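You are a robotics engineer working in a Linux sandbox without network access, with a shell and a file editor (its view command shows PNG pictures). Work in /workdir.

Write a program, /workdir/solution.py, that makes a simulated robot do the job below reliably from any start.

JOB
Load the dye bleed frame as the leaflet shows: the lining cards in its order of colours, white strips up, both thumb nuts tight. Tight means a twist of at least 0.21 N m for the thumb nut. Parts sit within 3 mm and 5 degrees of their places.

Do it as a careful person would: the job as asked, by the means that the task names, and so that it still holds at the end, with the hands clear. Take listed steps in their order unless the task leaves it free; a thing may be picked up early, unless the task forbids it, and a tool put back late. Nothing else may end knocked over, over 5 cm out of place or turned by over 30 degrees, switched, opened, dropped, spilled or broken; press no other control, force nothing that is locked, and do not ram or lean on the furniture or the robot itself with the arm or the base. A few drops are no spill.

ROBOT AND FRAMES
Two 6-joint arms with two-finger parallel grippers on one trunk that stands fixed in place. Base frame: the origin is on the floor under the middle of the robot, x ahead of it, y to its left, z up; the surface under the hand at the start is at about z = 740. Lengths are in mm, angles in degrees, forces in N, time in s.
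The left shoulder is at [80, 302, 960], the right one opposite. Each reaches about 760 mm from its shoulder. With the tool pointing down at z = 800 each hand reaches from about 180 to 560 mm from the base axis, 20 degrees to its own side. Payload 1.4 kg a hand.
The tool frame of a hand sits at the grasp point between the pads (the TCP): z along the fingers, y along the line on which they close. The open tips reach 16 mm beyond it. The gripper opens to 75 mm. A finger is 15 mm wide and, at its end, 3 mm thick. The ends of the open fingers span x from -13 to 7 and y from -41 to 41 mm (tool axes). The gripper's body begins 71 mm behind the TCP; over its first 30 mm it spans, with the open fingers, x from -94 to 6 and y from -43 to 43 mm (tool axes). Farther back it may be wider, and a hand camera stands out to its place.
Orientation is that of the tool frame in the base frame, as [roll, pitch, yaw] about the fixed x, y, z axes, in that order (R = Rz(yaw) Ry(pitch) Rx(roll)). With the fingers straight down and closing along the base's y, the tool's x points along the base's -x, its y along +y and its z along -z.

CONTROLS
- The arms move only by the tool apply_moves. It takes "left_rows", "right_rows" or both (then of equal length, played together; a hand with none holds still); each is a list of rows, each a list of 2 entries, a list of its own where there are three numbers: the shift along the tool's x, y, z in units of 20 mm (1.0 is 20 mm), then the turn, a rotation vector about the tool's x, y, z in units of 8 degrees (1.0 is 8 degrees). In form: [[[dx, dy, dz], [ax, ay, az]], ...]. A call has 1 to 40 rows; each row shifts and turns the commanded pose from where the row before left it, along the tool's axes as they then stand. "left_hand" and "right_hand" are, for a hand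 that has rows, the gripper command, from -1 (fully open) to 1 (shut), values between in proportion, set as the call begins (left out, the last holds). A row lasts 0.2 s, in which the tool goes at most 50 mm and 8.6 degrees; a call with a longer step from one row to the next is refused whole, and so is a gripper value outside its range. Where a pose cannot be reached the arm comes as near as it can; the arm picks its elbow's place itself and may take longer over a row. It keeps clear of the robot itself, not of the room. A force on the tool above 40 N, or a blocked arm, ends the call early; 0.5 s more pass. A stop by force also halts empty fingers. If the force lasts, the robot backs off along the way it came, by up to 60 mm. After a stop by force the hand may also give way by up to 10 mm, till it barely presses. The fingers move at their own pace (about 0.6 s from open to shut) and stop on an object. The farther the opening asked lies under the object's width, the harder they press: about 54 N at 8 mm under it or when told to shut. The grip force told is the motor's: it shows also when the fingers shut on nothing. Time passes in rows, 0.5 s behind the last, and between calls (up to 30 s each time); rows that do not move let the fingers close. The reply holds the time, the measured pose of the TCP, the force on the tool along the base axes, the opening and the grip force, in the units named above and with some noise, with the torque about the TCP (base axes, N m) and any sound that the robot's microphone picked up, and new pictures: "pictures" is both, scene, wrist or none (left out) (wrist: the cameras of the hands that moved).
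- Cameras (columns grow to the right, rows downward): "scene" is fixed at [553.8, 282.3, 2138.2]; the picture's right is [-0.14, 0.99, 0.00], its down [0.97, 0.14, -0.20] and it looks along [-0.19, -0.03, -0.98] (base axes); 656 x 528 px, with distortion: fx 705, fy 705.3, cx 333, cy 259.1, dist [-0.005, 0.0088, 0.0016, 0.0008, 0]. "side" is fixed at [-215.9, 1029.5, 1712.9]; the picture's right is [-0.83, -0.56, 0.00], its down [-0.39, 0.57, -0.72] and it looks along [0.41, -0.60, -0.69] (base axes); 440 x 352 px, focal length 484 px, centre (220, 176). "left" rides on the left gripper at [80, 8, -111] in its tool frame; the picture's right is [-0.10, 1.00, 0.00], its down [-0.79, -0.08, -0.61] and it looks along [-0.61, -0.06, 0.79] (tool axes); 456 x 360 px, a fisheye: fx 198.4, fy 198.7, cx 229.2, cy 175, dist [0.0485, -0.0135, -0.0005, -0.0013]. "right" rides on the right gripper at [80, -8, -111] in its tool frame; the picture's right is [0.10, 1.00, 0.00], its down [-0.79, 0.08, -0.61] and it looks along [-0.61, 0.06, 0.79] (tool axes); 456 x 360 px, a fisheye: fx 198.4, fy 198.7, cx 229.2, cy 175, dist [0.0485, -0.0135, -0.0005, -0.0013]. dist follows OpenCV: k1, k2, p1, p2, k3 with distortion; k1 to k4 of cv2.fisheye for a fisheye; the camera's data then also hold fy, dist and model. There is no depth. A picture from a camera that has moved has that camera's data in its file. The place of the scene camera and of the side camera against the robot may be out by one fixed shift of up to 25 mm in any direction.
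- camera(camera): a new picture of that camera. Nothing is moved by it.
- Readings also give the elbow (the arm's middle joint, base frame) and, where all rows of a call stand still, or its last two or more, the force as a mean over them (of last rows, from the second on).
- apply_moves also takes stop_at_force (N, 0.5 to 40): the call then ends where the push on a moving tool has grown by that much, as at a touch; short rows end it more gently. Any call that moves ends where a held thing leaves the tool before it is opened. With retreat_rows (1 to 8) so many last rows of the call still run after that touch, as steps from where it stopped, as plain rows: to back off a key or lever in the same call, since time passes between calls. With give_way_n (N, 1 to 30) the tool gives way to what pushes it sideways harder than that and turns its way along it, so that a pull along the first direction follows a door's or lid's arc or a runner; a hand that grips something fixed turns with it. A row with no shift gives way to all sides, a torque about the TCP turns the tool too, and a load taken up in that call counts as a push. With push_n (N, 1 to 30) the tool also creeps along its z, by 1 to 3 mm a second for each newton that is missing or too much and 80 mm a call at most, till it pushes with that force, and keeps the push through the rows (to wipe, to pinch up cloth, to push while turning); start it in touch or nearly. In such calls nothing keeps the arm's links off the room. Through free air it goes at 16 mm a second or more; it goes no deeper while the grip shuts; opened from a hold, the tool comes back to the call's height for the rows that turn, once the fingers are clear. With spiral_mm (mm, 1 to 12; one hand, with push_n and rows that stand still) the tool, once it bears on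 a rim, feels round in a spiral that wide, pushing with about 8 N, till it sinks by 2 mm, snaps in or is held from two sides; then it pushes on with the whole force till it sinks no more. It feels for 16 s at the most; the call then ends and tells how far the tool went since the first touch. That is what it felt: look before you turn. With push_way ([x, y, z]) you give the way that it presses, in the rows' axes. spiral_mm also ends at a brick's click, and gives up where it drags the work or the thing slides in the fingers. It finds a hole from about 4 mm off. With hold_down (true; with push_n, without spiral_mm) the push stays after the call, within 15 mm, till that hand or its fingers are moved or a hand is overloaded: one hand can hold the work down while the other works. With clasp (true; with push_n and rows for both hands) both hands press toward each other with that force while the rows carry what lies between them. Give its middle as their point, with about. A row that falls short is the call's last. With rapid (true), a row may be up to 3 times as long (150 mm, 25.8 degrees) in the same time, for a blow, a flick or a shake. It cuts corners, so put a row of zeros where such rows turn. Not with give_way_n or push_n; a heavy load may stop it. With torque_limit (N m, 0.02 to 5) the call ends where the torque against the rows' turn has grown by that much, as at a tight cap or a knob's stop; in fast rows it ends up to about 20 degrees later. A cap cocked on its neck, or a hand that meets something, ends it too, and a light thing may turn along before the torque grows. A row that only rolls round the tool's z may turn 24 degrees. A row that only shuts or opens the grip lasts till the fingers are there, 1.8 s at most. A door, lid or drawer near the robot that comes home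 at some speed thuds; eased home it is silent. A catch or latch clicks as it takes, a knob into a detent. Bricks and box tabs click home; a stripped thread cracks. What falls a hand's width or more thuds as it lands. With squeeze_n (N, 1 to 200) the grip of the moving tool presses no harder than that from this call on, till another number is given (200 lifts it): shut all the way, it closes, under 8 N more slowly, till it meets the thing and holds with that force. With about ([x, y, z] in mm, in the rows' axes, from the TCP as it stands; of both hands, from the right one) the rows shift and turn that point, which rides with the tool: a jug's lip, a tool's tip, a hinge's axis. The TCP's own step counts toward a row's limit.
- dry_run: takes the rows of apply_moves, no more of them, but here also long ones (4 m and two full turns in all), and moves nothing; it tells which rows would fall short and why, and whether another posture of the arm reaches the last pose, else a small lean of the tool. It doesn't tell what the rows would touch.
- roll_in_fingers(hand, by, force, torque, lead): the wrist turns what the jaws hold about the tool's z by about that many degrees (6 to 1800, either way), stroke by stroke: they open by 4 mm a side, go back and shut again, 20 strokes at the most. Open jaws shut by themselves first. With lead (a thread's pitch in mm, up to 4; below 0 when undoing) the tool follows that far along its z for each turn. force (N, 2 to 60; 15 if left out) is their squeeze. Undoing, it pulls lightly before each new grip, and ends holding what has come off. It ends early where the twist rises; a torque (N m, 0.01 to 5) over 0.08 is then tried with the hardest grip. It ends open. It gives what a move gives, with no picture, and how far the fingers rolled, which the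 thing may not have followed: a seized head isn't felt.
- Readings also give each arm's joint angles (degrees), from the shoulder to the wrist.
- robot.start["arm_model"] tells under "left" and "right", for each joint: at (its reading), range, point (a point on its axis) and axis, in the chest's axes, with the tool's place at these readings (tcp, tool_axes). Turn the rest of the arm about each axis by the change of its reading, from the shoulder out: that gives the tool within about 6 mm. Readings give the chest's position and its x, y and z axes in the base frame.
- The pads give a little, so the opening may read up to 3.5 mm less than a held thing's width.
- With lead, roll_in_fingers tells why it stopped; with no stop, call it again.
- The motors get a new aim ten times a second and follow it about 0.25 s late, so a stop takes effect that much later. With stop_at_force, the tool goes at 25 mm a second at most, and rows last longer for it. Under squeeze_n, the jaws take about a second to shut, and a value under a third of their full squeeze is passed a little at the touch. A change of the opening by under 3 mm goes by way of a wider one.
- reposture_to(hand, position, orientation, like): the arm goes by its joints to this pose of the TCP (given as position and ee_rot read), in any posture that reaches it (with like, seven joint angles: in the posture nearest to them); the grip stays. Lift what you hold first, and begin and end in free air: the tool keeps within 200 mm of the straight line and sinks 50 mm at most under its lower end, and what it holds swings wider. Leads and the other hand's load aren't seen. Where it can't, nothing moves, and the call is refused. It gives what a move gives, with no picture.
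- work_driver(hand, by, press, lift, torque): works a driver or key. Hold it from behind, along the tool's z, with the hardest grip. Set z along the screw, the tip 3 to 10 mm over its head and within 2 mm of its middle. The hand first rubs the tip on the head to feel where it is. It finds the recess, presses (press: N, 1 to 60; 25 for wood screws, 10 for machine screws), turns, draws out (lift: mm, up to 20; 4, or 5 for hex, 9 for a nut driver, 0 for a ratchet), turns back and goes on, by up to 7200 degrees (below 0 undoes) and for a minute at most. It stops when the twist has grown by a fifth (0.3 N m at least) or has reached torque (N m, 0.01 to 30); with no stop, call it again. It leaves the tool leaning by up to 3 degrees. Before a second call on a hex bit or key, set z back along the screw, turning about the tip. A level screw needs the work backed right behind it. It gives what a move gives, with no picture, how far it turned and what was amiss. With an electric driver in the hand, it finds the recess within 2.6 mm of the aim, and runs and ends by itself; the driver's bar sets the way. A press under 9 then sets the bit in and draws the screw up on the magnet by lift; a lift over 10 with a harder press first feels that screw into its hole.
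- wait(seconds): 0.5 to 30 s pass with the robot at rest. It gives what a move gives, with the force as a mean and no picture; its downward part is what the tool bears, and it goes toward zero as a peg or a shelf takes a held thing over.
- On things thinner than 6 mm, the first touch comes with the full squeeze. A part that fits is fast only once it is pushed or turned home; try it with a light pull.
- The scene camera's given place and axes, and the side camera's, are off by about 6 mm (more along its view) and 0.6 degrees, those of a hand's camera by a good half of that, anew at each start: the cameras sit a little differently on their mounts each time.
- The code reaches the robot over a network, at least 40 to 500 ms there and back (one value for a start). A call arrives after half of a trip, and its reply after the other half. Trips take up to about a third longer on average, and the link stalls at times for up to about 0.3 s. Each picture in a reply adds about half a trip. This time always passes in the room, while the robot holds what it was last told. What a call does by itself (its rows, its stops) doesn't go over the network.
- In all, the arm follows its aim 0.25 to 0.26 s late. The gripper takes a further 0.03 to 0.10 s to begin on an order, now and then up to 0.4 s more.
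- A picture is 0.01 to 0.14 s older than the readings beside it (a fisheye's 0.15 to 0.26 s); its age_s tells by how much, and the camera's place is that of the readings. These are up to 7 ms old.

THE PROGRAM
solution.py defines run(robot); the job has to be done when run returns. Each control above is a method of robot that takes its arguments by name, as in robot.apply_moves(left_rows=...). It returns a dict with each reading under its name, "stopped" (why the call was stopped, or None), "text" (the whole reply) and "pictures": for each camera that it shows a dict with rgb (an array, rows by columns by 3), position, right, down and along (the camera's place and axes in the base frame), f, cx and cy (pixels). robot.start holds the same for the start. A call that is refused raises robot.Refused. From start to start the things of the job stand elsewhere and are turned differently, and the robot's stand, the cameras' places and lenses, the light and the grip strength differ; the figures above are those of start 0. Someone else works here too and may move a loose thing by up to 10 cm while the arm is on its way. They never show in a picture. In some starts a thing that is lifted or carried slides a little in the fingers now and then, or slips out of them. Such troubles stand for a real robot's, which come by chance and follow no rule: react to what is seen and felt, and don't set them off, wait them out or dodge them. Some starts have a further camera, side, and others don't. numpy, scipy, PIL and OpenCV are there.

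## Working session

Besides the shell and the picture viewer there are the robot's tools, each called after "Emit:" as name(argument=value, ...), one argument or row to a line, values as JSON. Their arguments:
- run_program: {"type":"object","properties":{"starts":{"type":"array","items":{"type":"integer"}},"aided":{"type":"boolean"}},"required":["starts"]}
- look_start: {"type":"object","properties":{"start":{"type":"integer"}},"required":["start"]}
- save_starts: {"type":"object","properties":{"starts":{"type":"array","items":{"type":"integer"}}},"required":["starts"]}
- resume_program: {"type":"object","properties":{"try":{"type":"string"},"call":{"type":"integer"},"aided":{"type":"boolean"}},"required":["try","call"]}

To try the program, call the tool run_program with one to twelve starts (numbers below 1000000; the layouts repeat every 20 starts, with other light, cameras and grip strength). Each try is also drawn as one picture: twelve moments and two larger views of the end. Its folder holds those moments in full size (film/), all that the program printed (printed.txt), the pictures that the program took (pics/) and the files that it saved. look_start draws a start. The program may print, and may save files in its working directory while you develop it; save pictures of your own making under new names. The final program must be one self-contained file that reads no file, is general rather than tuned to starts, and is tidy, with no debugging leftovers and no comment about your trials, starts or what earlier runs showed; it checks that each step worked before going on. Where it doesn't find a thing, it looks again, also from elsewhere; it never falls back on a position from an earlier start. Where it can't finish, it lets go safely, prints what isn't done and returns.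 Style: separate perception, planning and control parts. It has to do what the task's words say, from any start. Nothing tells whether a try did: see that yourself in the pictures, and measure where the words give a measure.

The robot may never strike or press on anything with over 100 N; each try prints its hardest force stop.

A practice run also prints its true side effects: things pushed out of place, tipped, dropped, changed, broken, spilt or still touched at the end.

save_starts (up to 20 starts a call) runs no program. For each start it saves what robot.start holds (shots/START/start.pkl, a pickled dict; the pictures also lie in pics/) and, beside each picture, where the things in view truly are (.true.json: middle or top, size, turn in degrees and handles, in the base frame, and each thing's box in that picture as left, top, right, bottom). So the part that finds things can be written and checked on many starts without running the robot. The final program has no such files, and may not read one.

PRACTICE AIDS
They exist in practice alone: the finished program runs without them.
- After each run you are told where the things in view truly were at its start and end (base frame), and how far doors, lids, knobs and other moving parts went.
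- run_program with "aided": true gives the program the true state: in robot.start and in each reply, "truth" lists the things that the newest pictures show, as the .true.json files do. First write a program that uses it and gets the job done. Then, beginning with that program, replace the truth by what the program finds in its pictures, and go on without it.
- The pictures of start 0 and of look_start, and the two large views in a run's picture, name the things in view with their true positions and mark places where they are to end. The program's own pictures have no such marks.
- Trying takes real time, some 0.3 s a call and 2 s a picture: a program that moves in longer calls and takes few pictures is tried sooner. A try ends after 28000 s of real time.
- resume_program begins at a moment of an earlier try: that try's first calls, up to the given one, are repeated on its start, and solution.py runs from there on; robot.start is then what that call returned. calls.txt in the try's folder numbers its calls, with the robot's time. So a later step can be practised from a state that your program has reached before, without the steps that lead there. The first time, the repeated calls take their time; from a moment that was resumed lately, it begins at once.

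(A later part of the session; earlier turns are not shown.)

View /workdir/tmp/a.png

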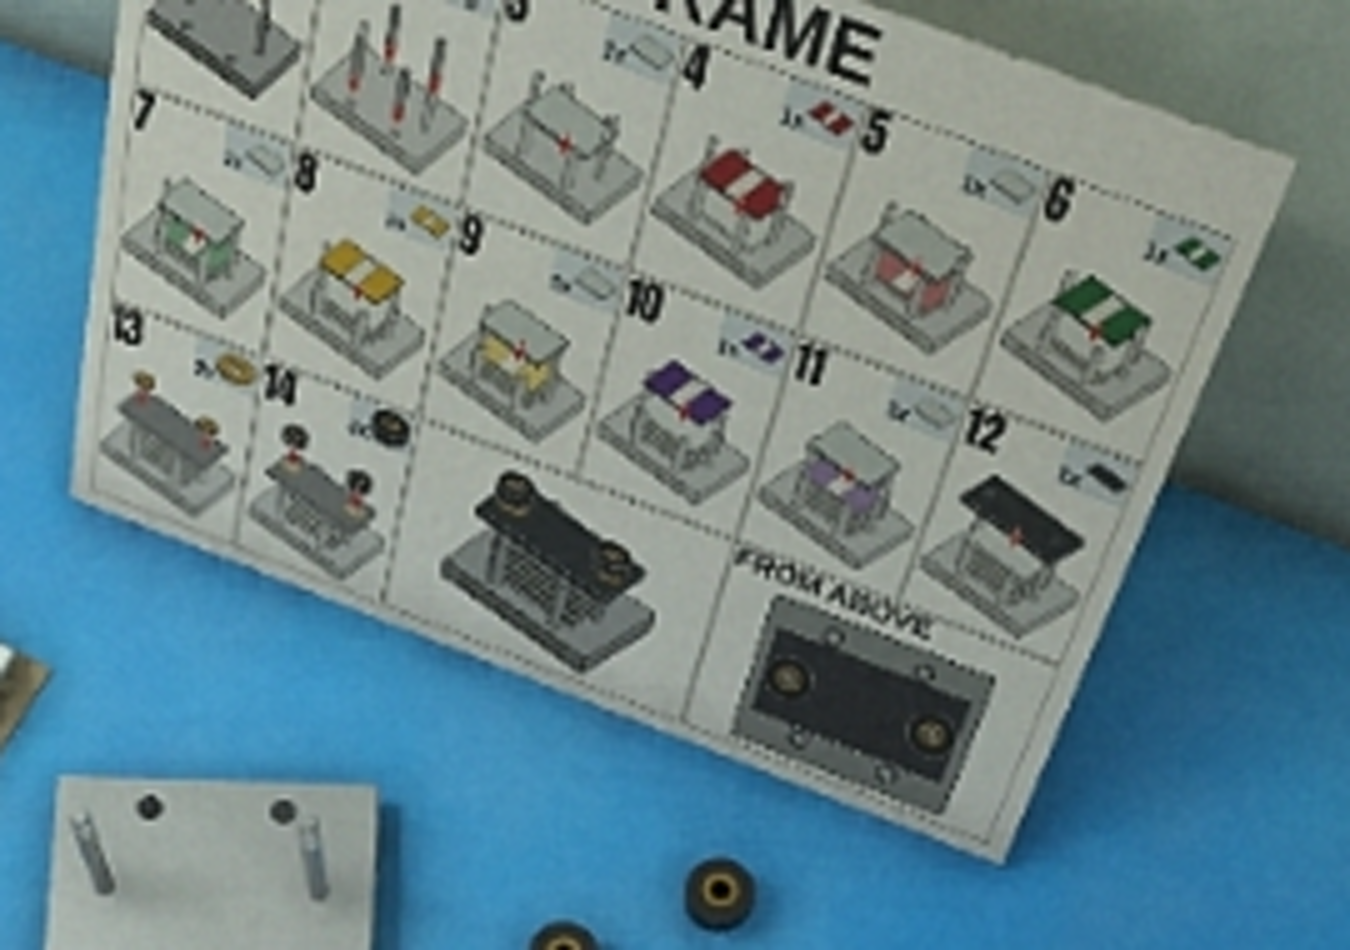

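View /workdir/tmp/b.png

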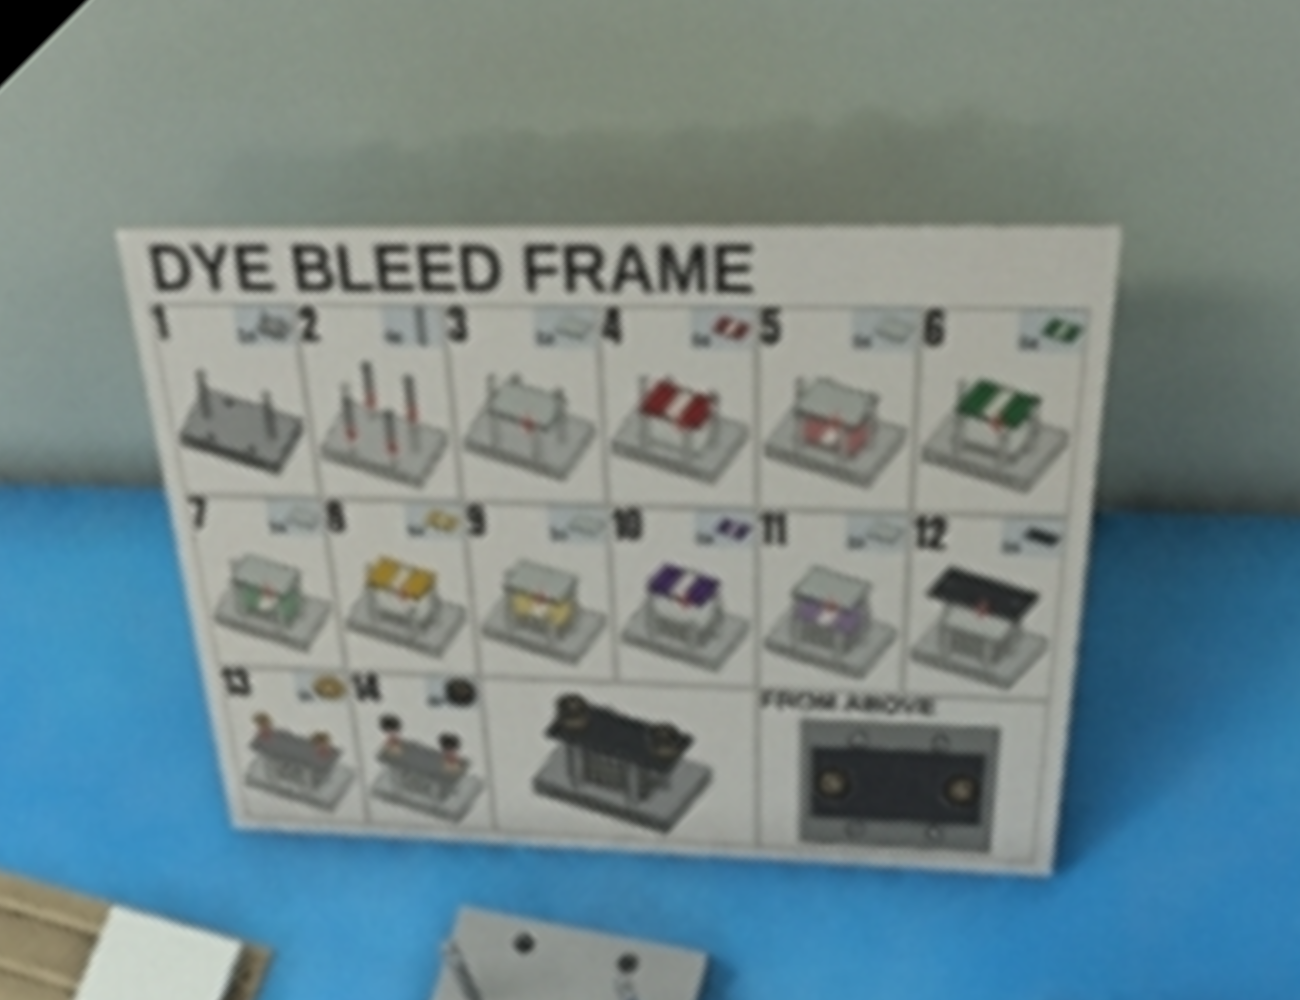

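```bash
cd /workdir && python3 - <<'E'
import json,glob,pickle,numpy as np
for i in range(20):
    seen={}
    for f in glob.glob(f'/workdir/shots/{i}/pics/*.true.json'):
        for t in json.load(open(f))['things']:
            seen[(t['name'],tuple(t['centre']))]=t
    s=pickle.load(open(f'shots/{i}/start.pkl','rb'))
    g=lambda n:[t for k,t in sorted(seen.items()) if k[0]==n]
    b=g('frame base')[0]
    P=np.array([t['centre'] for t in g('acrylic plate')]); pins=np.array([t['centre'] for t in g('guide pin')])
    print(i,'base',b['centre'],b['yaw'],'| plates',P.mean(0).round(),g('acrylic plate')[0]['yaw'],'| pins',pins.mean(0).round(),g('guide pin')[0]['yaw'],'| red',g('red lining card')[0]['centre'],g('red lining card')[0]['yaw'],'purple',g('purple lining card')[0]['centre'][:2])
    print('     L',s['left_position'],s['left_ee_rot'],'R',s['right_position'],s['right_ee_rot'],'chest',s['chest position'],s['chest axes'][0], 'f',s['pictures']['left']['f'],s['pictures']['right']['f'],s['pictures']['scene']['f'],s['pictures']['scene']['position'])
E
python3 -c "
import pickle,cv2,numpy as np
ims=[]
for i in [0,1,2,3]:
    s=pickle.load(open(f'shots/{i}/start.pkl','rb'))
    ims.append(np.vstack([cv2.resize(s['pictures'][c]['rgb'][:,:,::-1],None,fx=2,fy=2,interpolation=cv2.INTER_CUBIC) for c in ['left','right']]))
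cv2.imwrite('tmp/a.png',np.hstack(ims[:2]))
"
```

```text
0 base [488.0, 318.0, 783.0] -13.0 | plates [396. 540. 755.] -69.0 | pins [318. 184. 774.] -94.0 | red [415.0, -114.0, 753.0] -87.0 purple [315.0, -119.0]
     L [304.6, 337.0, 981.8] [179.6, 0.1, 179.4] R [273.4, 19.5, 982.7] [179.9, 0.5, -179.8] chest [-0.1, 0.1, 959.9] [1.0, -0.0004, 0.0] f 198.4 198.4 705.0 [ 553.8  282.3 2138.2]
1 base [560.0, 324.0, 783.0] 112.0 | plates [481. 537. 755.] -95.0 | pins [432. 262. 774.] -102.0 | red [505.0, -123.0, 753.0] -98.0 purple [406.0, -109.0]
     L [303.1, 450.6, 1003.6] [179.5, 0.0, -179.8] R [392.6, -302.8, 885.3] [-179.7, -0.7, -179.8] chest [-0.1, 0.0, 960.0] [1.0, 0.0, 0.0] f 198.4 198.4 564.7 [ 190.8   44.9 1830.3]
2 base [480.0, 274.0, 783.0] 40.0 | plates [408. 480. 755.] -87.0 | pins [342. 234. 774.] -88.0 | red [423.0, -126.0, 753.0] -86.0 purple [323.0, -133.0]
     L [273.7, 364.0, 1013.8] [179.6, 0.0, 179.2] R [272.0, 0.4, 983.1] [179.5, -0.1, -179.8] chest [-0.1, -0.1, 960.1] [1.0, -0.0004, 0.0] f 198.4 198.4 576.5 [ 558.6  192.6 1761.1]
3 base [516.0, 321.0, 783.0] 104.0 | plates [455. 568. 755.] -103.0 | pins [401. 265. 774.] -89.0 | red [477.0, -133.0, 753.0] -93.0 purple [377.0, -127.0]
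     L [257.2, 371.5, 980.4] [179.6, -0.3, 179.4] R [316.0, -347.2, 977.9] [-179.4, -0.6, 179.8] chest [-0.2, -0.1, 960.1] [1.0, -0.0004, 0.0] f 198.4 198.4 419.4 [ 192.8  279.  1880.9]
4 base [598.0, 219.0, 783.0] -60.0 | plates [459. 433. 755.] -89.0 | pins [464. 148. 774.] -92.0 | red [495.0, -161.0, 753.0] -94.0 purple [395.0, -154.0]
     L [290.4, 268.6, 981.0] [179.7, 0.2, 179.9] R [306.5, -378.4, 981.3] [-179.9, -0.5, 179.7] chest [-0.1, 0.1, 960.0] [1.0, -0.0004, 0.0] f 198.4 198.4 705.0 [ 107.5  173.6 2178.1]
5 base [473.0, 126.0, 783.0] -91.0 | plates [388. 432. 755.] -95.0 | pins [304. 184. 774.] -89.0 | red [378.0, -199.0, 753.0] -96.0 purple [278.0, -188.0]
     L [306.6, 247.3, 1002.4] [-179.5, 0.2, 180.0] R [273.0, -13.3, 981.7] [-180.0, 0.4, -179.7] chest [-0.0, 0.0, 960.0] [1.0, -0.0004, 0.0] f 198.4 198.4 687.9 [ 497.4   20.7 2128.4]
6 base [534.0, 281.0, 783.0] -39.0 | plates [434. 566. 755.] -104.0 | pins [409. 220. 774.] -92.0 | red [535.0, -137.0, 753.0] -90.0 purple [435.0, -137.0]
     L [255.4, 297.9, 979.8] [-179.5, -0.4, 179.8] R [270.5, 23.5, 983.7] [179.5, -0.2, -179.7] chest [-0.1, 0.1, 959.9] [1.0, 0.0, 0.0] f 198.4 198.4 705.0 [ 609.4  552.2 2136.2]
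7 base [601.0, 269.0, 783.0] 83.0 | plates [500. 550. 755.] -102.0 | pins [474. 212. 774.] -87.0 | red [479.0, -111.0, 753.0] -94.0 purple [379.0, -103.0]
     L [261.8, 295.0, 980.6] [-179.6, 0.4, 179.9] R [397.3, -303.8, 885.0] [-179.5, 0.3, -179.9] chest [0.0, -0.1, 960.1] [1.0, 0.0, 0.0] f 198.4 198.4 463.1 [ 193.3   11.5 1837.2]
8 base [497.0, 118.0, 783.0] 78.0 | plates [429. 511. 755.] -86.0 | pins [393. 214. 774.] -90.0 | red [428.0, -169.0, 753.0] -98.0 purple [329.0, -155.0]
     L [288.2, 271.2, 981.1] [179.6, 0.3, 179.8] R [272.0, -11.5, 983.6] [179.3, 0.0, -179.8] chest [-0.2, 0.0, 960.1] [1.0, -0.0004, 0.0] f 198.4 198.4 555.6 [ 587.6  176.2 1788.9]
9 base [596.0, 193.0, 783.0] 89.0 | plates [504. 490. 755.] -72.0 | pins [482. 234. 774.] -87.0 | red [493.0, -117.0, 753.0] -88.0 purple [393.0, -121.0]
     L [342.5, 322.4, 982.1] [179.8, 0.4, 179.3] R [271.8, -13.9, 982.8] [179.5, -0.1, -179.7] chest [0.1, -0.0, 960.1] [1.0, -0.0004, 0.0] f 198.4 198.4 555.5 [ 666.1  142.3 1757. ]
10 base [476.0, 226.0, 783.0] -42.0 | plates [402. 561. 755.] -94.0 | pins [316. 210. 774.] -90.0 | red [444.0, -92.0, 753.0] -88.0 purple [344.0, -95.0]
     L [248.3, 349.5, 980.3] [179.6, -0.1, 179.4] R [270.6, 10.5, 982.9] [179.9, -0.4, -179.6] chest [-0.0, -0.0, 960.0] [1.0, -0.0004, 0.0] f 198.4 198.4 558.8 [ 458.2  268.9 1796.3]
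11 base [499.0, 271.0, 783.0] -57.0 | plates [406. 504. 755.] -95.0 | pins [342. 250. 774.] -90.0 | red [415.0, -101.0, 753.0] -74.0 purple [319.0, -128.0]
     L [290.8, 382.8, 981.1] [179.9, 0.2, 179.5] R [272.3, 35.9, 983.1] [179.7, 0.7, -179.7] chest [-0.1, 0.1, 959.9] [1.0, -0.0004, 0.0] f 198.4 198.4 566.6 [ 622.5  163.9 1746.7]
12 base [550.0, 184.0, 783.0] 46.0 | plates [433. 542. 755.] -77.0 | pins [404. 232. 774.] -90.0 | red [477.0, -94.0, 753.0] -93.0 purple [377.0, -89.0]
     L [320.5, 370.1, 1006.4] [179.6, 0.3, 179.4] R [271.8, 21.1, 983.4] [179.3, -0.1, -179.8] chest [0.1, -0.2, 960.0] [1.0, -0.0004, 0.0] f 198.4 198.4 571.6 [ 609.7  268.2 1763.8]
13 base [523.0, 276.0, 783.0] -158.0 | plates [431. 478. 755.] -86.0 | pins [382. 172. 774.] -94.0 | red [459.0, -145.0, 753.0] -80.0 purple [360.0, -162.0]
     L [305.7, 380.5, 981.9] [179.5, 0.2, 179.4] R [272.1, 3.8, 983.4] [179.4, -0.1, -179.8] chest [-0.0, -0.1, 960.0] [1.0, -0.0004, 0.0] f 198.4 198.4 705.0 [ 577.3  165.4 2131.8]
14 base [452.0, 313.0, 783.0] 100.0 | plates [375. 556. 755.] -99.0 | pins [342. 249. 774.] -89.0 | red [417.0, -81.0, 753.0] -89.0 purple [317.0, -83.0]
     L [280.8, 403.3, 981.0] [179.9, -0.8, -179.9] R [270.2, 20.6, 983.3] [179.9, -0.3, -179.7] chest [-0.1, 0.1, 959.9] [1.0, -0.0004, 0.0] f 198.4 198.4 575.1 [ 557.8  341.1 1766.9]
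15 base [468.0, 295.0, 783.0] 166.0 | plates [417. 535. 755.] -85.0 | pins [321. 250. 774.] -87.0 | red [420.0, -75.0, 753.0] -86.0 purple [321.0, -82.0]
     L [158.7, 538.0, 1001.0] [179.5, -0.1, -179.8] R [272.4, 27.3, 982.6] [179.9, 0.5, -179.8] chest [-0.1, 0.0, 960.0] [1.0, 0.0, 0.0] f 198.4 198.4 454.9 [ 161.1  464.2 1753.3]
16 base [542.0, 142.0, 783.0] 74.0 | plates [473. 479. 755.] -90.0 | pins [408. 179. 774.] -74.0 | red [473.0, -180.0, 753.0] -94.0 purple [373.0, -174.0]
     L [324.2, 354.4, 1006.9] [179.7, 0.1, 179.2] R [271.0, -37.4, 982.3] [-179.9, 0.3, -179.8] chest [0.3, -0.1, 959.8] [1.0, -0.0004, 0.0] f 198.4 198.4 559.3 [ 555.5  155.  1796.6]
17 base [537.0, 244.0, 783.0] -33.0 | plates [445. 565. 755.] -98.0 | pins [396. 234. 774.] -87.0 | red [474.0, -82.0, 753.0] -81.0 purple [375.0, -98.0]
     L [308.5, 367.5, 981.6] [179.5, 0.1, 179.4] R [271.6, 12.7, 983.4] [179.5, -0.1, -179.7] chest [0.2, 0.2, 960.2] [1.0, -0.0004, 0.0] f 198.4 198.4 527.3 [ 499.5  217.5 1805. ]
18 base [469.0, -211.0, 783.0] -97.0 | plates [377.  10. 755.] -88.0 | pins [ 319. -291.  774.] -95.0 | red [441.0, -621.0, 753.0] -80.0 purple [342.0, -638.0]
     L [271.7, -16.7, 984.5] [-179.3, 0.0, 179.7] R [267.6, -352.7, 1021.1] [179.5, 0.2, -179.3] chest [0.1, -0.2, 960.1] [1.0, 0.0, 0.0] f 198.4 198.4 528.6 [ 598.3 -465.8 1745.7]
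19 base [565.0, 279.0, 783.0] 153.0 | plates [488. 472. 755.] -91.0 | pins [405. 236. 774.] -90.0 | red [529.0, -165.0, 753.0] -86.0 purple [429.0, -172.0]
     L [341.0, 315.4, 981.9] [179.6, 0.4, 179.8] R [309.8, -368.0, 978.5] [-179.5, -0.7, 179.8] chest [-0.2, -0.1, 960.1] [1.0, -0.0004, 0.0] f 198.4 198.4 705.0 [ -21.1  725.  1972.1]
```

View /workdir/tmp/a.png

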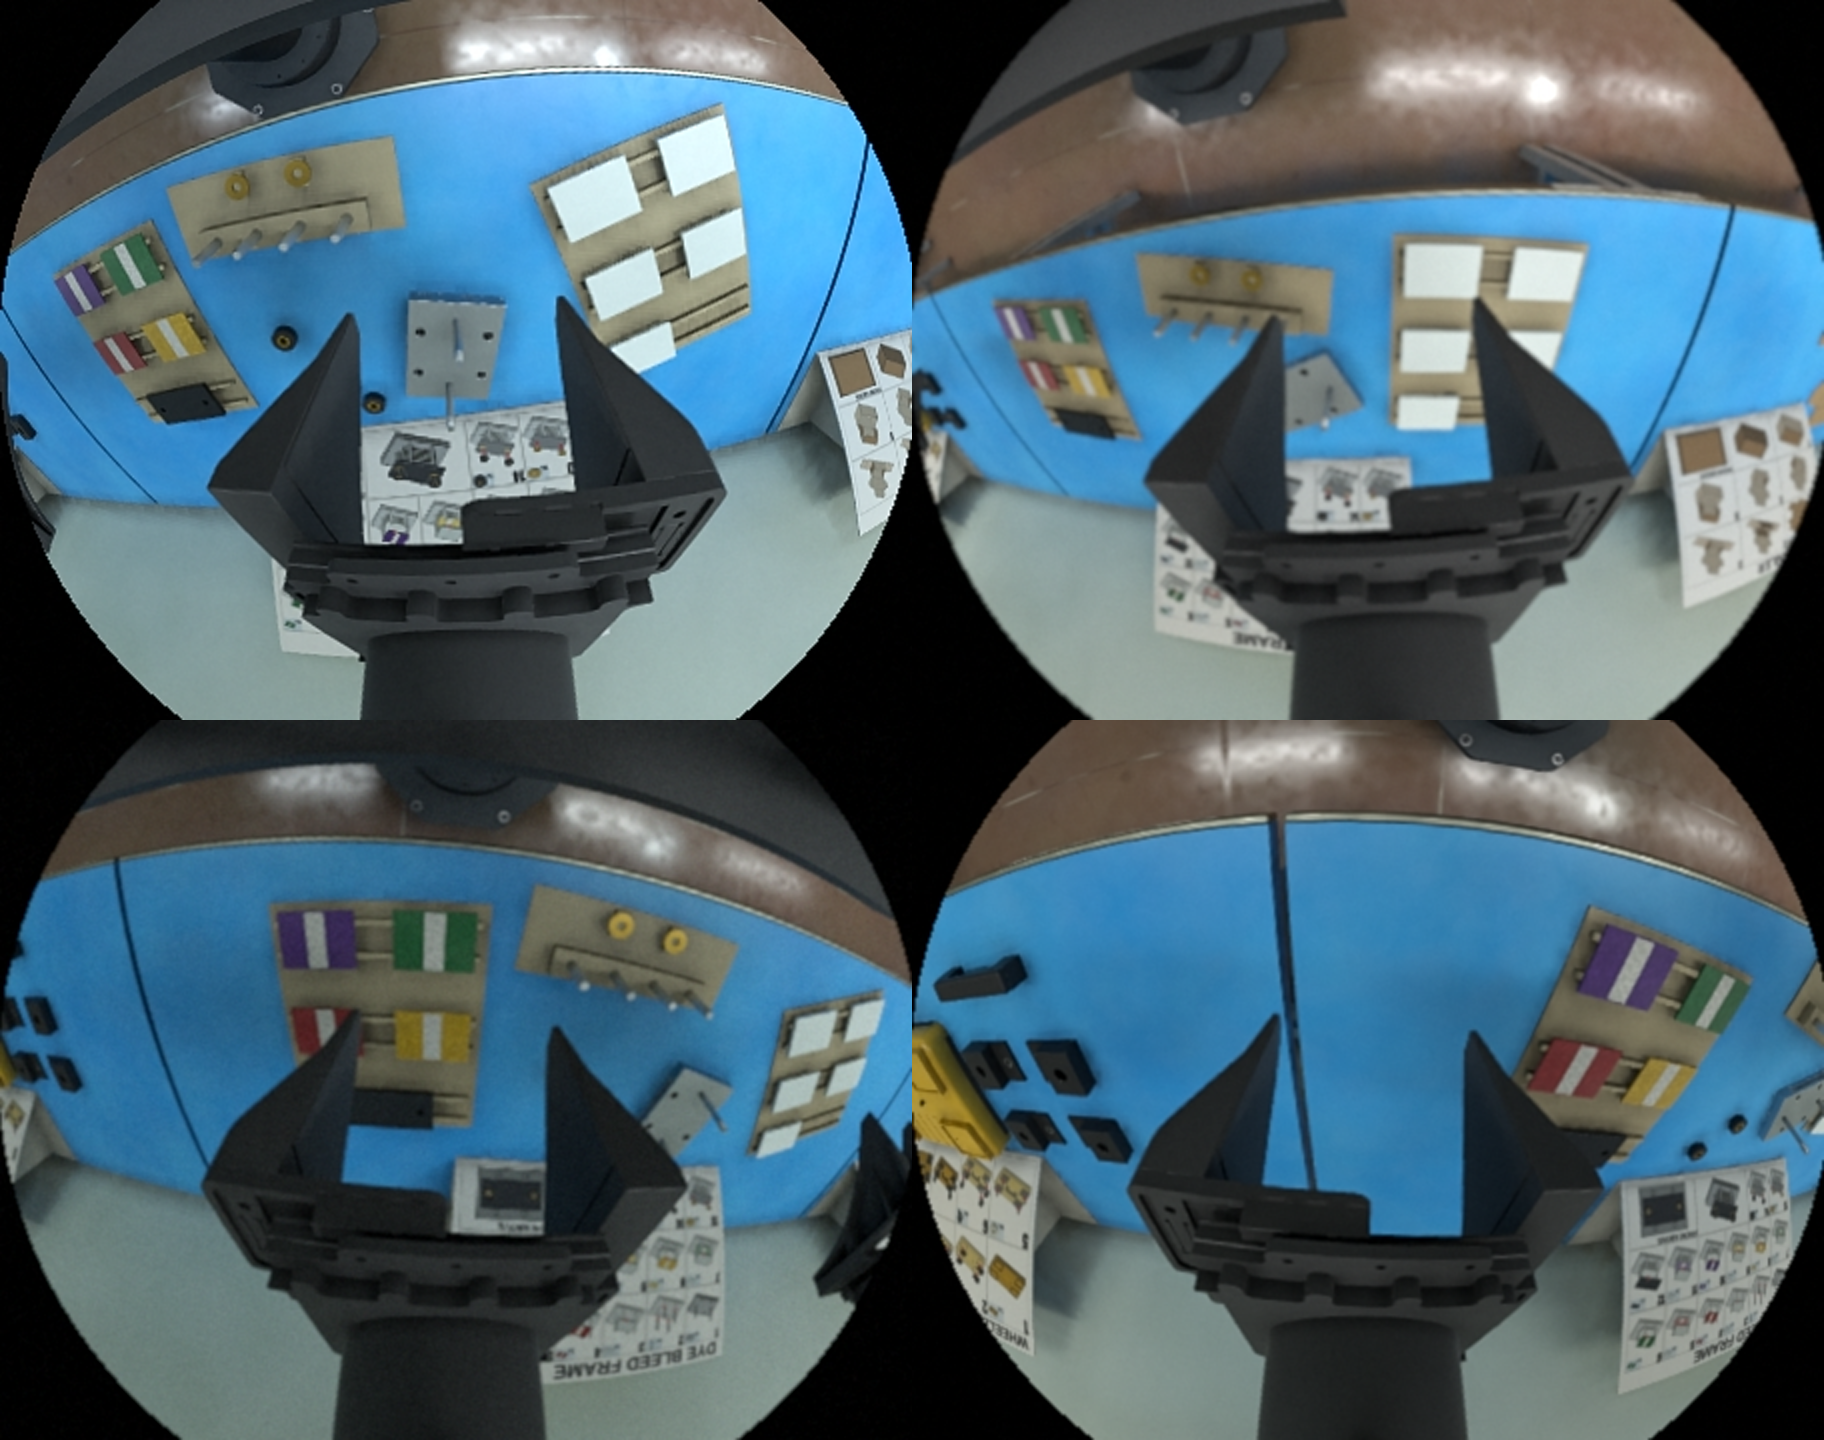

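Emit:
look_start(
  start=1,
)

```text
t: 0.0
left_position: [303.1, 450.6, 1003.6]
left_ee_rot: [179.5, 0.0, -179.8]
left_contact_force: [0.2, -1.0, 0.4]
left_moment: [0.02, 0.0, 0.01]
left_grip_width: 75.0
left_grip_force: 0.0
left_joint angles: [-27.5, 11.4, 0.0, 86.6, 81.7, 90.4, -27.3]
left_elbow: [124.2, 333.1, 1219.0]
right_position: [392.6, -302.8, 885.3]
right_ee_rot: [-179.7, -0.7, -179.8]
right_contact_force: [-0.2, 0.4, 0.0]
right_moment: [0.0, 0.0, -0.02]
right_grip_width: 75.0
right_grip_force: 0.1
right_joint angles: [-0.3, 26.5, 0.0, 93.6, 60.6, 90.3, -0.5]
right_elbow: [197.9, -301.0, 1196.1]
chest position: [-0.1, 0.0, 960.0]
chest axes: [[1.0, 0.0, 0.0], [0.0, 1.0, 0.0], [0.0, 0.0, 1.0]]
pictures: runs/002_start1/pics/000_scene.png, runs/002_start1/pics/000_right.png, runs/002_start1/pics/000_left.png, runs/002_start1/pics/000_side.png
```

View /workdir/runs/002_start1/pics/000_scene.png

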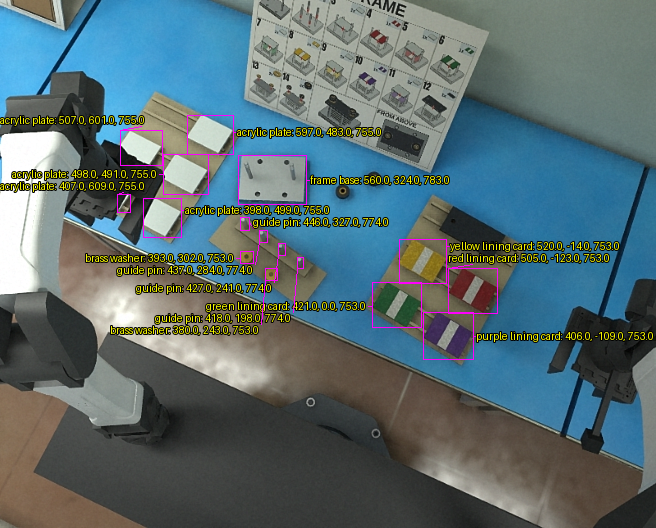

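```bash
cd /workdir && python3 -c "
import pickle,cv2,numpy as np
ims=[]
for i in [18,19]:
    s=pickle.load(open(f'shots/{i}/start.pkl','rb'))
    ims.append(np.hstack([cv2.resize(s['pictures'][c]['rgb'][:,:,::-1],(656,528)) for c in ['scene','side','left']]))
cv2.imwrite('tmp/a.png',np.vstack(ims))
"
```

```text
(no output)
```

View /workdir/tmp/a.png

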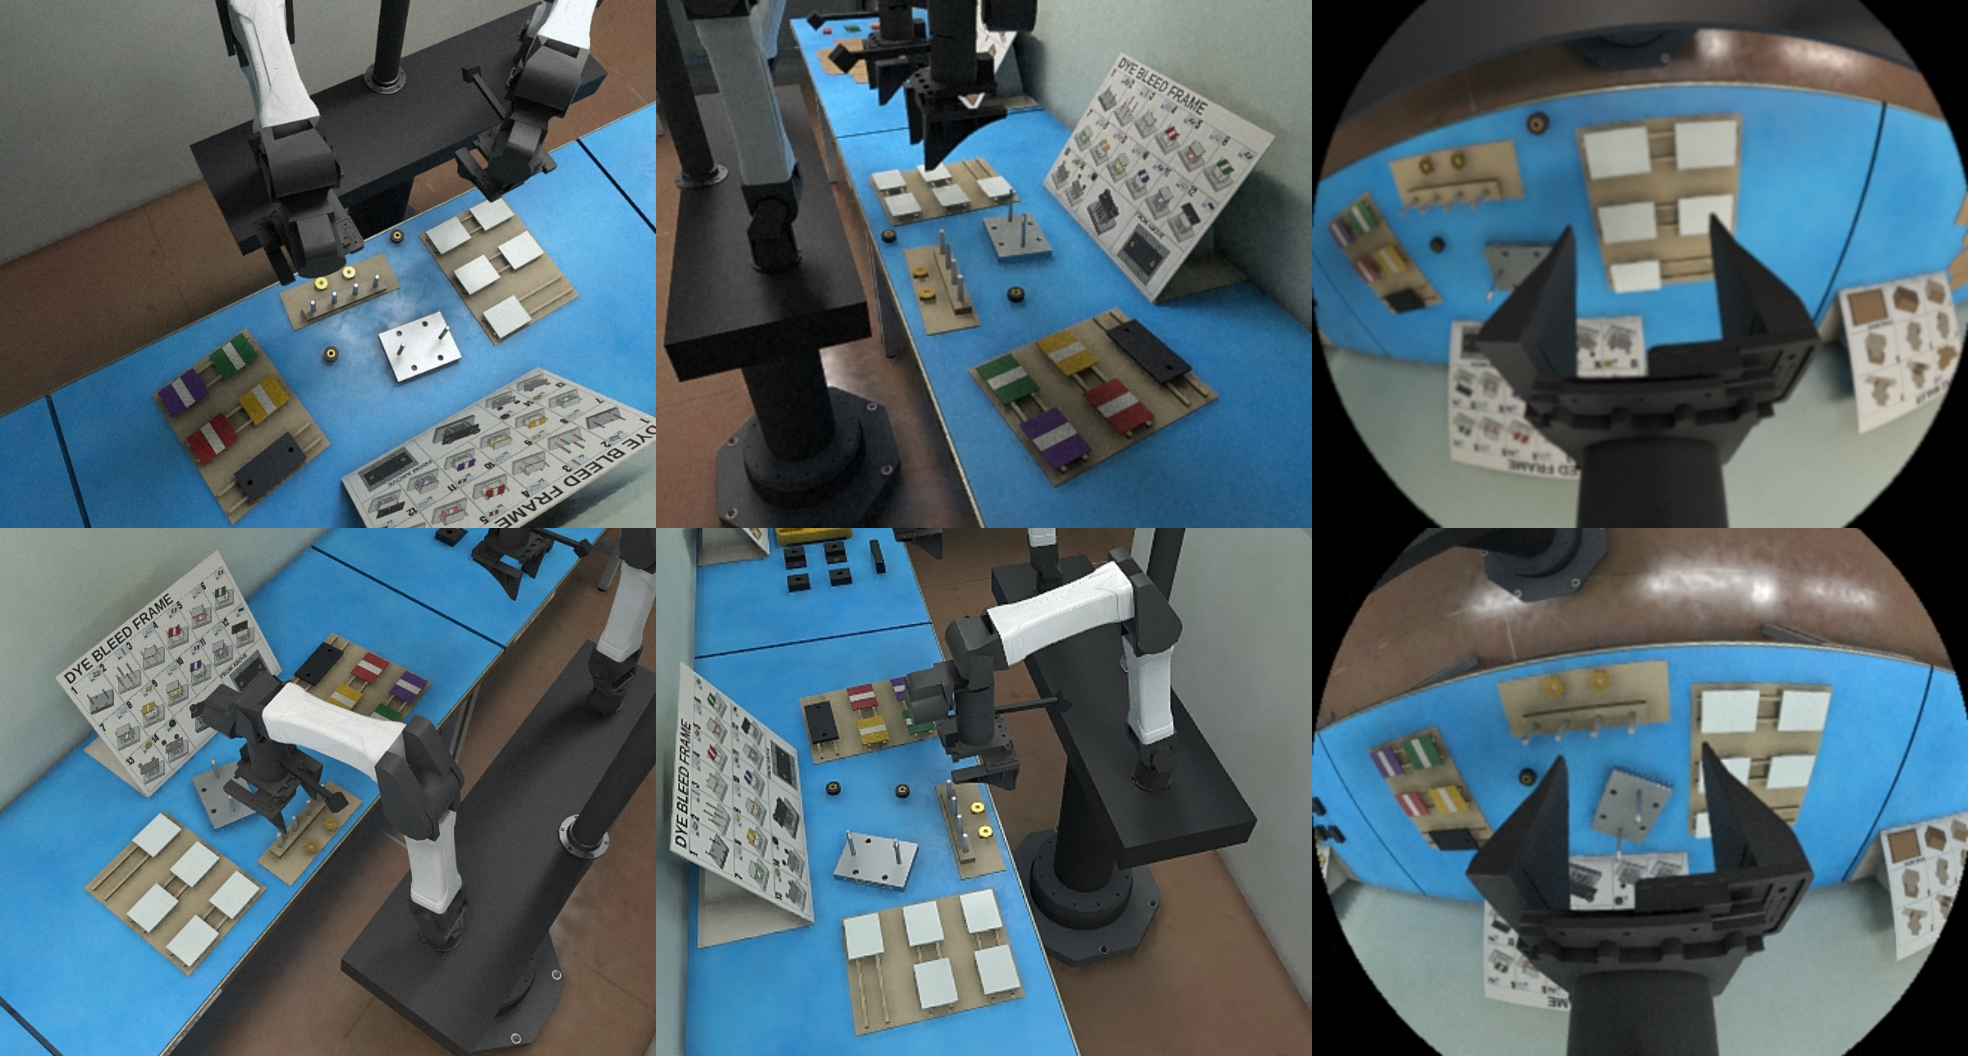

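```bash
cd /workdir && cat > tmp/kin0.py <<'E'
import pickle,numpy as np
from scipy.spatial.transform import Rotation as Rot
np.set_printoptions(precision=2,suppress=True,linewidth=200)
for i in [0,1,7,18]:
  s=pickle.load(open(f'shots/{i}/start.pkl','rb'))
  for side in ['left','right']:
    m=s['arm_model'][side]
    # unwind to zero configuration
    pts=np.array(m['point'],float); ax=np.array(m['axis'],float); q=np.array(m['at']); tcp=np.array(m['tcp']); A=np.array(m['tool_axes']).T
    ref=np.array([0,0,0,90,0,90,0.])
    for j in range(7):
        if np.linalg.norm(ax[j])<.5: continue
        R=Rot.from_rotvec(ax[j]/np.linalg.norm(ax[j])*np.radians(ref[j]-q[j])).as_matrix()
        p=pts[j].copy()
        pts[j+1:]=(pts[j+1:]-p)@R.T+p; ax[j+1:]=ax[j+1:]@R.T; tcp=R@(tcp-p)+p; A=R@A
    print(i,side,'pts',pts.ravel(),'\n  ax',ax.ravel(),'\n  tcp',tcp,A.ravel())
    for c in [side]:
        p=s['pictures'][c]; R=Rot.from_euler('xyz',s[side+'_ee_rot'],degrees=True).as_matrix()
        print('  cam',R.T@(p['position']-np.array(s[side+'_position'])),R.T@p['right'],R.T@p['down'],R.T@p['along'],p['f'],p['fy'],p['cx'],p['cy'],p['dist'])
E
python3 tmp/kin0.py
```

```text
0 left pts [ 60.   300.   -40.9   80.04 299.95  -0.    80.04 299.95  -0.    79.96 299.98 264.   325.   299.95 324.06 399.   300.   363.57 434.3  299.96 324.01] 
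  ax [ 0.  0. -1.  0.  1.  0.  0.  0.  0.  0.  1.  0.  0.  1.  0.  0. -0.  1. -1.  0.  0.] 
  tcp [565.33 300.02 280.08] [-0. -0.  1.  0.  1. -0. -1.  0. -0.]
  cam [  79.97    6.84 -111.29] [-0.1  1.  -0. ] [-0.79 -0.08 -0.61] [-0.61 -0.06  0.79] 198.4 198.7 229.2 175.0 [ 0.05 -0.01 -0.   -0.  ]
0 right pts [  60.   -300.    -40.9    79.99 -300.01   -0.     79.99 -300.01   -0.     80.02 -299.99  264.01  325.02 -300.02  324.05  399.09 -300.05  363.52  434.33 -299.98  324.07] 
  ax [ 0.  0.  1.  0.  1.  0.  0.  0.  0.  0.  1. -0.  0.  1. -0. -0.  0. -1.  1. -0. -0.] 
  tcp [ 565.34 -300.01  280.1 ] [-0. -0.  1.  0.  1. -0. -1.  0. -0.]
  cam [  80.36   -7.82 -110.92] [0.1 1.  0. ] [-0.79  0.08 -0.61] [-0.61  0.06  0.79] 198.4 198.7 229.2 175.0 [ 0.05 -0.01 -0.   -0.  ]
1 left pts [ 60.   300.   -40.9   80.04 299.95  -0.    80.04 299.95  -0.    80.   300.02 264.04 324.98 299.94 323.98 398.95 299.99 363.46 434.28 299.99 324.  ] 
  ax [ 0.  0. -1. -0.  1.  0.  0.  0.  0. -0.  1.  0. -0.  1.  0. -0. -0.  1. -1. -0. -0.] 
  tcp [565.26 299.99 279.94] [ 0. -0.  1. -0.  1.  0. -1. -0.  0.]
  cam [  79.08    8.15 -111.63] [-0.1  1.   0. ] [-0.79 -0.08 -0.61] [-0.61 -0.06  0.79] 198.4 198.7 229.2 175.0 [ 0.05 -0.01 -0.   -0.  ]
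1 right pts [  60.   -300.    -40.9    80.   -300.      0.     80.   -300.      0.     79.99 -299.93  263.95  324.96 -299.94  324.01  398.95 -299.95  363.59  434.27 -299.96  324.05] 
  ax [ 0.  0.  1.  0.  1.  0.  0.  0.  0.  0.  1. -0.  0.  1. -0.  0.  0. -1.  1.  0.  0.] 
  tcp [ 565.26 -300.02  280.06] [ 0.  0.  1.  0.  1.  0. -1. -0.  0.]
  cam [  80.18   -7.6  -110.69] [0.1 1.  0. ] [-0.79  0.08 -0.61] [-0.61  0.06  0.79] 198.4 198.7 229.2 175.0 [ 0.05 -0.01 -0.   -0.  ]
7 left pts [ 60.   300.   -40.9   80.   300.02  -0.    80.   300.02  -0.    79.97 299.97 263.98 324.95 299.92 324.04 399.01 299.96 363.56 434.25 299.96 324.03] 
  ax [ 0.  0. -1.  0.  1.  0.  0.  0.  0.  0.  1. -0.  0.  1.  0. -0.  0.  1. -1.  0. -0.] 
  tcp [565.28 299.95 280.1 ] [ 0.  0.  1.  0.  1. -0. -1.  0.  0.]
  cam [  81.44    8.28 -111.63] [-0.1  1.  -0. ] [-0.79 -0.08 -0.61] [-0.61 -0.06  0.79] 198.4 198.7 229.2 175.0 [ 0.05 -0.01 -0.   -0.  ]
7 right pts [  60.   -300.    -40.9    80.   -299.98   -0.     80.   -299.98   -0.     80.03 -300.    264.04  325.05 -300.01  323.99  399.08 -299.98  363.46  434.35 -300.01  323.96] 
  ax [ 0.  0.  1.  0.  1.  0.  0.  0.  0.  0.  1.  0.  0.  1.  0. -0.  0. -1.  1. -0. -0.] 
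  tcp [ 565.31 -300.04  279.91] [-0.  0.  1.  0.  1. -0. -1. -0. -0.]
  cam [  80.73   -7.92 -110.46] [ 0.1  1.  -0. ] [-0.79  0.08 -0.61] [-0.61  0.06  0.79] 198.4 198.7 229.2 175.0 [ 0.05 -0.01 -0.   -0.  ]
18 left pts [ 60.   300.   -40.9   79.98 300.01   0.    79.98 300.01   0.    79.99 299.94 264.06 324.96 300.03 324.06 398.97 300.09 363.54 434.27 300.07 324.04] 
  ax [ 0.  0. -1. -0.  1.  0.  0.  0.  0. -0.  1.  0. -0.  1. -0.  0.  0.  1. -1. -0.  0.] 
  tcp [565.27 300.08 280.01] [-0. -0.  1.  0.  1.  0. -1.  0. -0.]
  cam [  79.15    8.42 -111.71] [-0.1  1.   0. ] [-0.79 -0.08 -0.61] [-0.61 -0.06  0.79] 198.4 198.7 229.2 175.0 [ 0.05 -0.01 -0.   -0.  ]
18 right pts [  60.   -300.    -40.9    80.02 -299.92   -0.     80.02 -299.92   -0.     79.96 -300.01  264.01  324.97 -299.99  324.02  399.01 -300.03  363.52  434.27 -299.95  324.04] 
  ax [ 0.  0.  1.  0.  1.  0.  0.  0.  0.  0.  1. -0.  0.  1. -0. -0.  0. -1.  1.  0. -0.] 
  tcp [ 565.25 -299.99  280.06] [-0. -0.  1.  0.  1.  0. -1.  0. -0.]
  cam [  80.43   -7.65 -110.65] [0.1 1.  0. ] [-0.79  0.08 -0.61] [-0.61  0.06  0.79] 198.4 198.7 229.2 175.0 [ 0.05 -0.01 -0.   -0.  ]
```

```bash
cd /workdir && mkdir -p dev && cat > dev/base0.py <<'E'
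import numpy as np, pickle, time
from scipy.spatial.transform import Rotation as Rot
np.set_printoptions(precision=2,suppress=True,linewidth=200)
def Rz(a): return Rot.from_euler('z',a,degrees=True).as_matrix()
def Ry(a): return Rot.from_euler('y',a,degrees=True).as_matrix()
def Rx(a): return Rot.from_euler('x',a,degrees=True).as_matrix()
DOWN=np.diag([-1.,1,-1])
def tool(yaw,lean=0,side=0): return Rz(yaw)@Ry(-lean)@Rx(side)@DOWN
class Bot:
    def __init__(s,robot):
        s.r=robot; s.last=robot.start; s.log=[]
        s.cmd={h:s.pose(h) for h in ('left','right')}
    def pose(s,h,rep=None):
        rep=rep or s.last
        return np.array(rep[h+'_position'],float),Rot.from_euler('xyz',rep[h+'_ee_rot'],degrees=True).as_matrix()
    def rows(s,h,p,R,step=30,rstep=7):
        p0,R0=s.cmd[h]; p=np.array(p,float)
        rv=Rot.from_matrix(R0.T@R).as_rotvec()
        n=int(max(1,np.ceil(np.linalg.norm(p-p0)/step),np.ceil(np.degrees(np.linalg.norm(rv))/rstep)))
        out=[];Rc=R0
        for i in range(n):
            out.append([list(Rc.T@(p-p0)/n/20),list(np.degrees(rv)/n/8)])
            Rc=Rc@Rot.from_rotvec(rv/n).as_matrix()
        s.cmd[h]=(p,R)
        return out
    def call(s,h,rows,tag='',**kw):
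        t=time.time()
        rep=s.r.apply_moves(**{h+'_rows':rows},**kw)
        s.note(h,rep,tag+' %.1fs'%(time.time()-t))
        return rep
    def note(s,h,rep,tag):
        s.last={**s.last,**rep}
        p,R=s.pose(h);pc,Rc=s.cmd[h]
        print(tag,'t',rep['t'],h,'p',p,'err',p-pc,np.degrees(Rot.from_matrix(R@Rc.T).as_rotvec()),'F',rep[h+'_contact_force'],'M',rep[h+'_moment'],'w',rep[h+'_grip_width'],rep[h+'_grip_force'],'q',rep[h+'_joint angles'],rep['stopped'] or '')
        s.log.append(dict(tag=tag,h=h,cmd=s.cmd[h],rep=rep))
    def go(s,h,p,R,tag='',step=30,rstep=7,hold=0,grip=None,**kw):
        rows=s.rows(h,p,R,step,rstep)+[[[0,0,0],[0,0,0]]]*hold
        if grip is not None: kw[h+'_hand']=grip
        while len(rows)>40:
            s.call(h,rows[:30],tag); rows=rows[30:]
        return s.call(h,rows,tag,**kw)
    def snap(s,c,tag=''):
        t=time.time()
        rep=s.r.camera(camera=c); s.log.append(dict(tag=tag,h=c,rep=rep,last={k:v for k,v in s.last.items() if k!='pictures'})); 
        print('snap',c,tag,'%.1fs'%(time.time()-t),list(rep.keys()) if not hasattr(s,'k') else ''); s.k=1
        return rep
    def save(s,name='log.pkl'): pickle.dump(s.log,open(name,'wb'))
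E
cat > dev/e1.py <<'E'
def run(robot):
    import os
    print(os.getcwd(),os.listdir('.'))
    print([k for k in robot.start]); print(robot.start.get('truth'))
    b=Bot(robot); h='left'
    Z=[[[0,0,0],[0,0,0]]]
    rep=b.call(h,Z*2,'zero'); print(rep['text'])
    b.call(h,Z*2,'zero')
    b.go('right',[330,-300,950],tool(0),'park')
    b.go(h,[488,318,900],tool(-13,15),'above base',pictures='wrist')
    b.call(h,Z*2,'zero'); b.call(h,Z*2,'zero')
    rep=b.snap(h); print(rep['text']); print(rep.get('truth'))
    b.go(h,[488,318,860],tool(-13,15),'above base',pictures='wrist',hold=2)
    b.go(h,[488,318,860],tool(77,0),'above base',pictures='wrist',hold=2)
    b.go(h,[488,318,860],tool(77,20),'above base',pictures='wrist',hold=2)
    b.go(h,[420,200,860],tool(0,10),'above nut',pictures='wrist',hold=2)
    b.go(h,[320,200,850],tool(0,0),'above pins',pictures='wrist',hold=2)
    b.go(h,[320,200,850],tool(0,0),'above pins shut',pictures='wrist',hold=5,grip=1)
    b.go(h,[320,200,850],tool(0,0),'above pins half',pictures='wrist',hold=5,grip=0)
    b.go(h,[431,506,850],tool(0,0),'to plate',grip=-1)
    b.go(h,[431,506,820],tool(90,15),'above plate',pictures='wrist',hold=2)
    b.go(h,[431,506,790],tool(111,15),'above plate',pictures='wrist',hold=2)
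    b.go(h,[431,506,900],tool(0,0),'up')
    b.go(h,[400,150,860],tool(0,0),'mid')
    b.go('right',[409,-60,830],tool(90,15),'cards',pictures='wrist',hold=2)
    b.go('right',[512,-53,800],tool(93,15),'top',pictures='wrist',hold=2)
    b.go('right',[400,-80,900],tool(90,45),'look at the left hand',pictures='both',hold=2)
    b.go(h,[400,150,900],tool(90,0),'mid',pictures='both',hold=2)
    b.snap('right')
    b.save()
E
cat dev/base0.py dev/e1.py > solution.py
```

```text
(no output)
```

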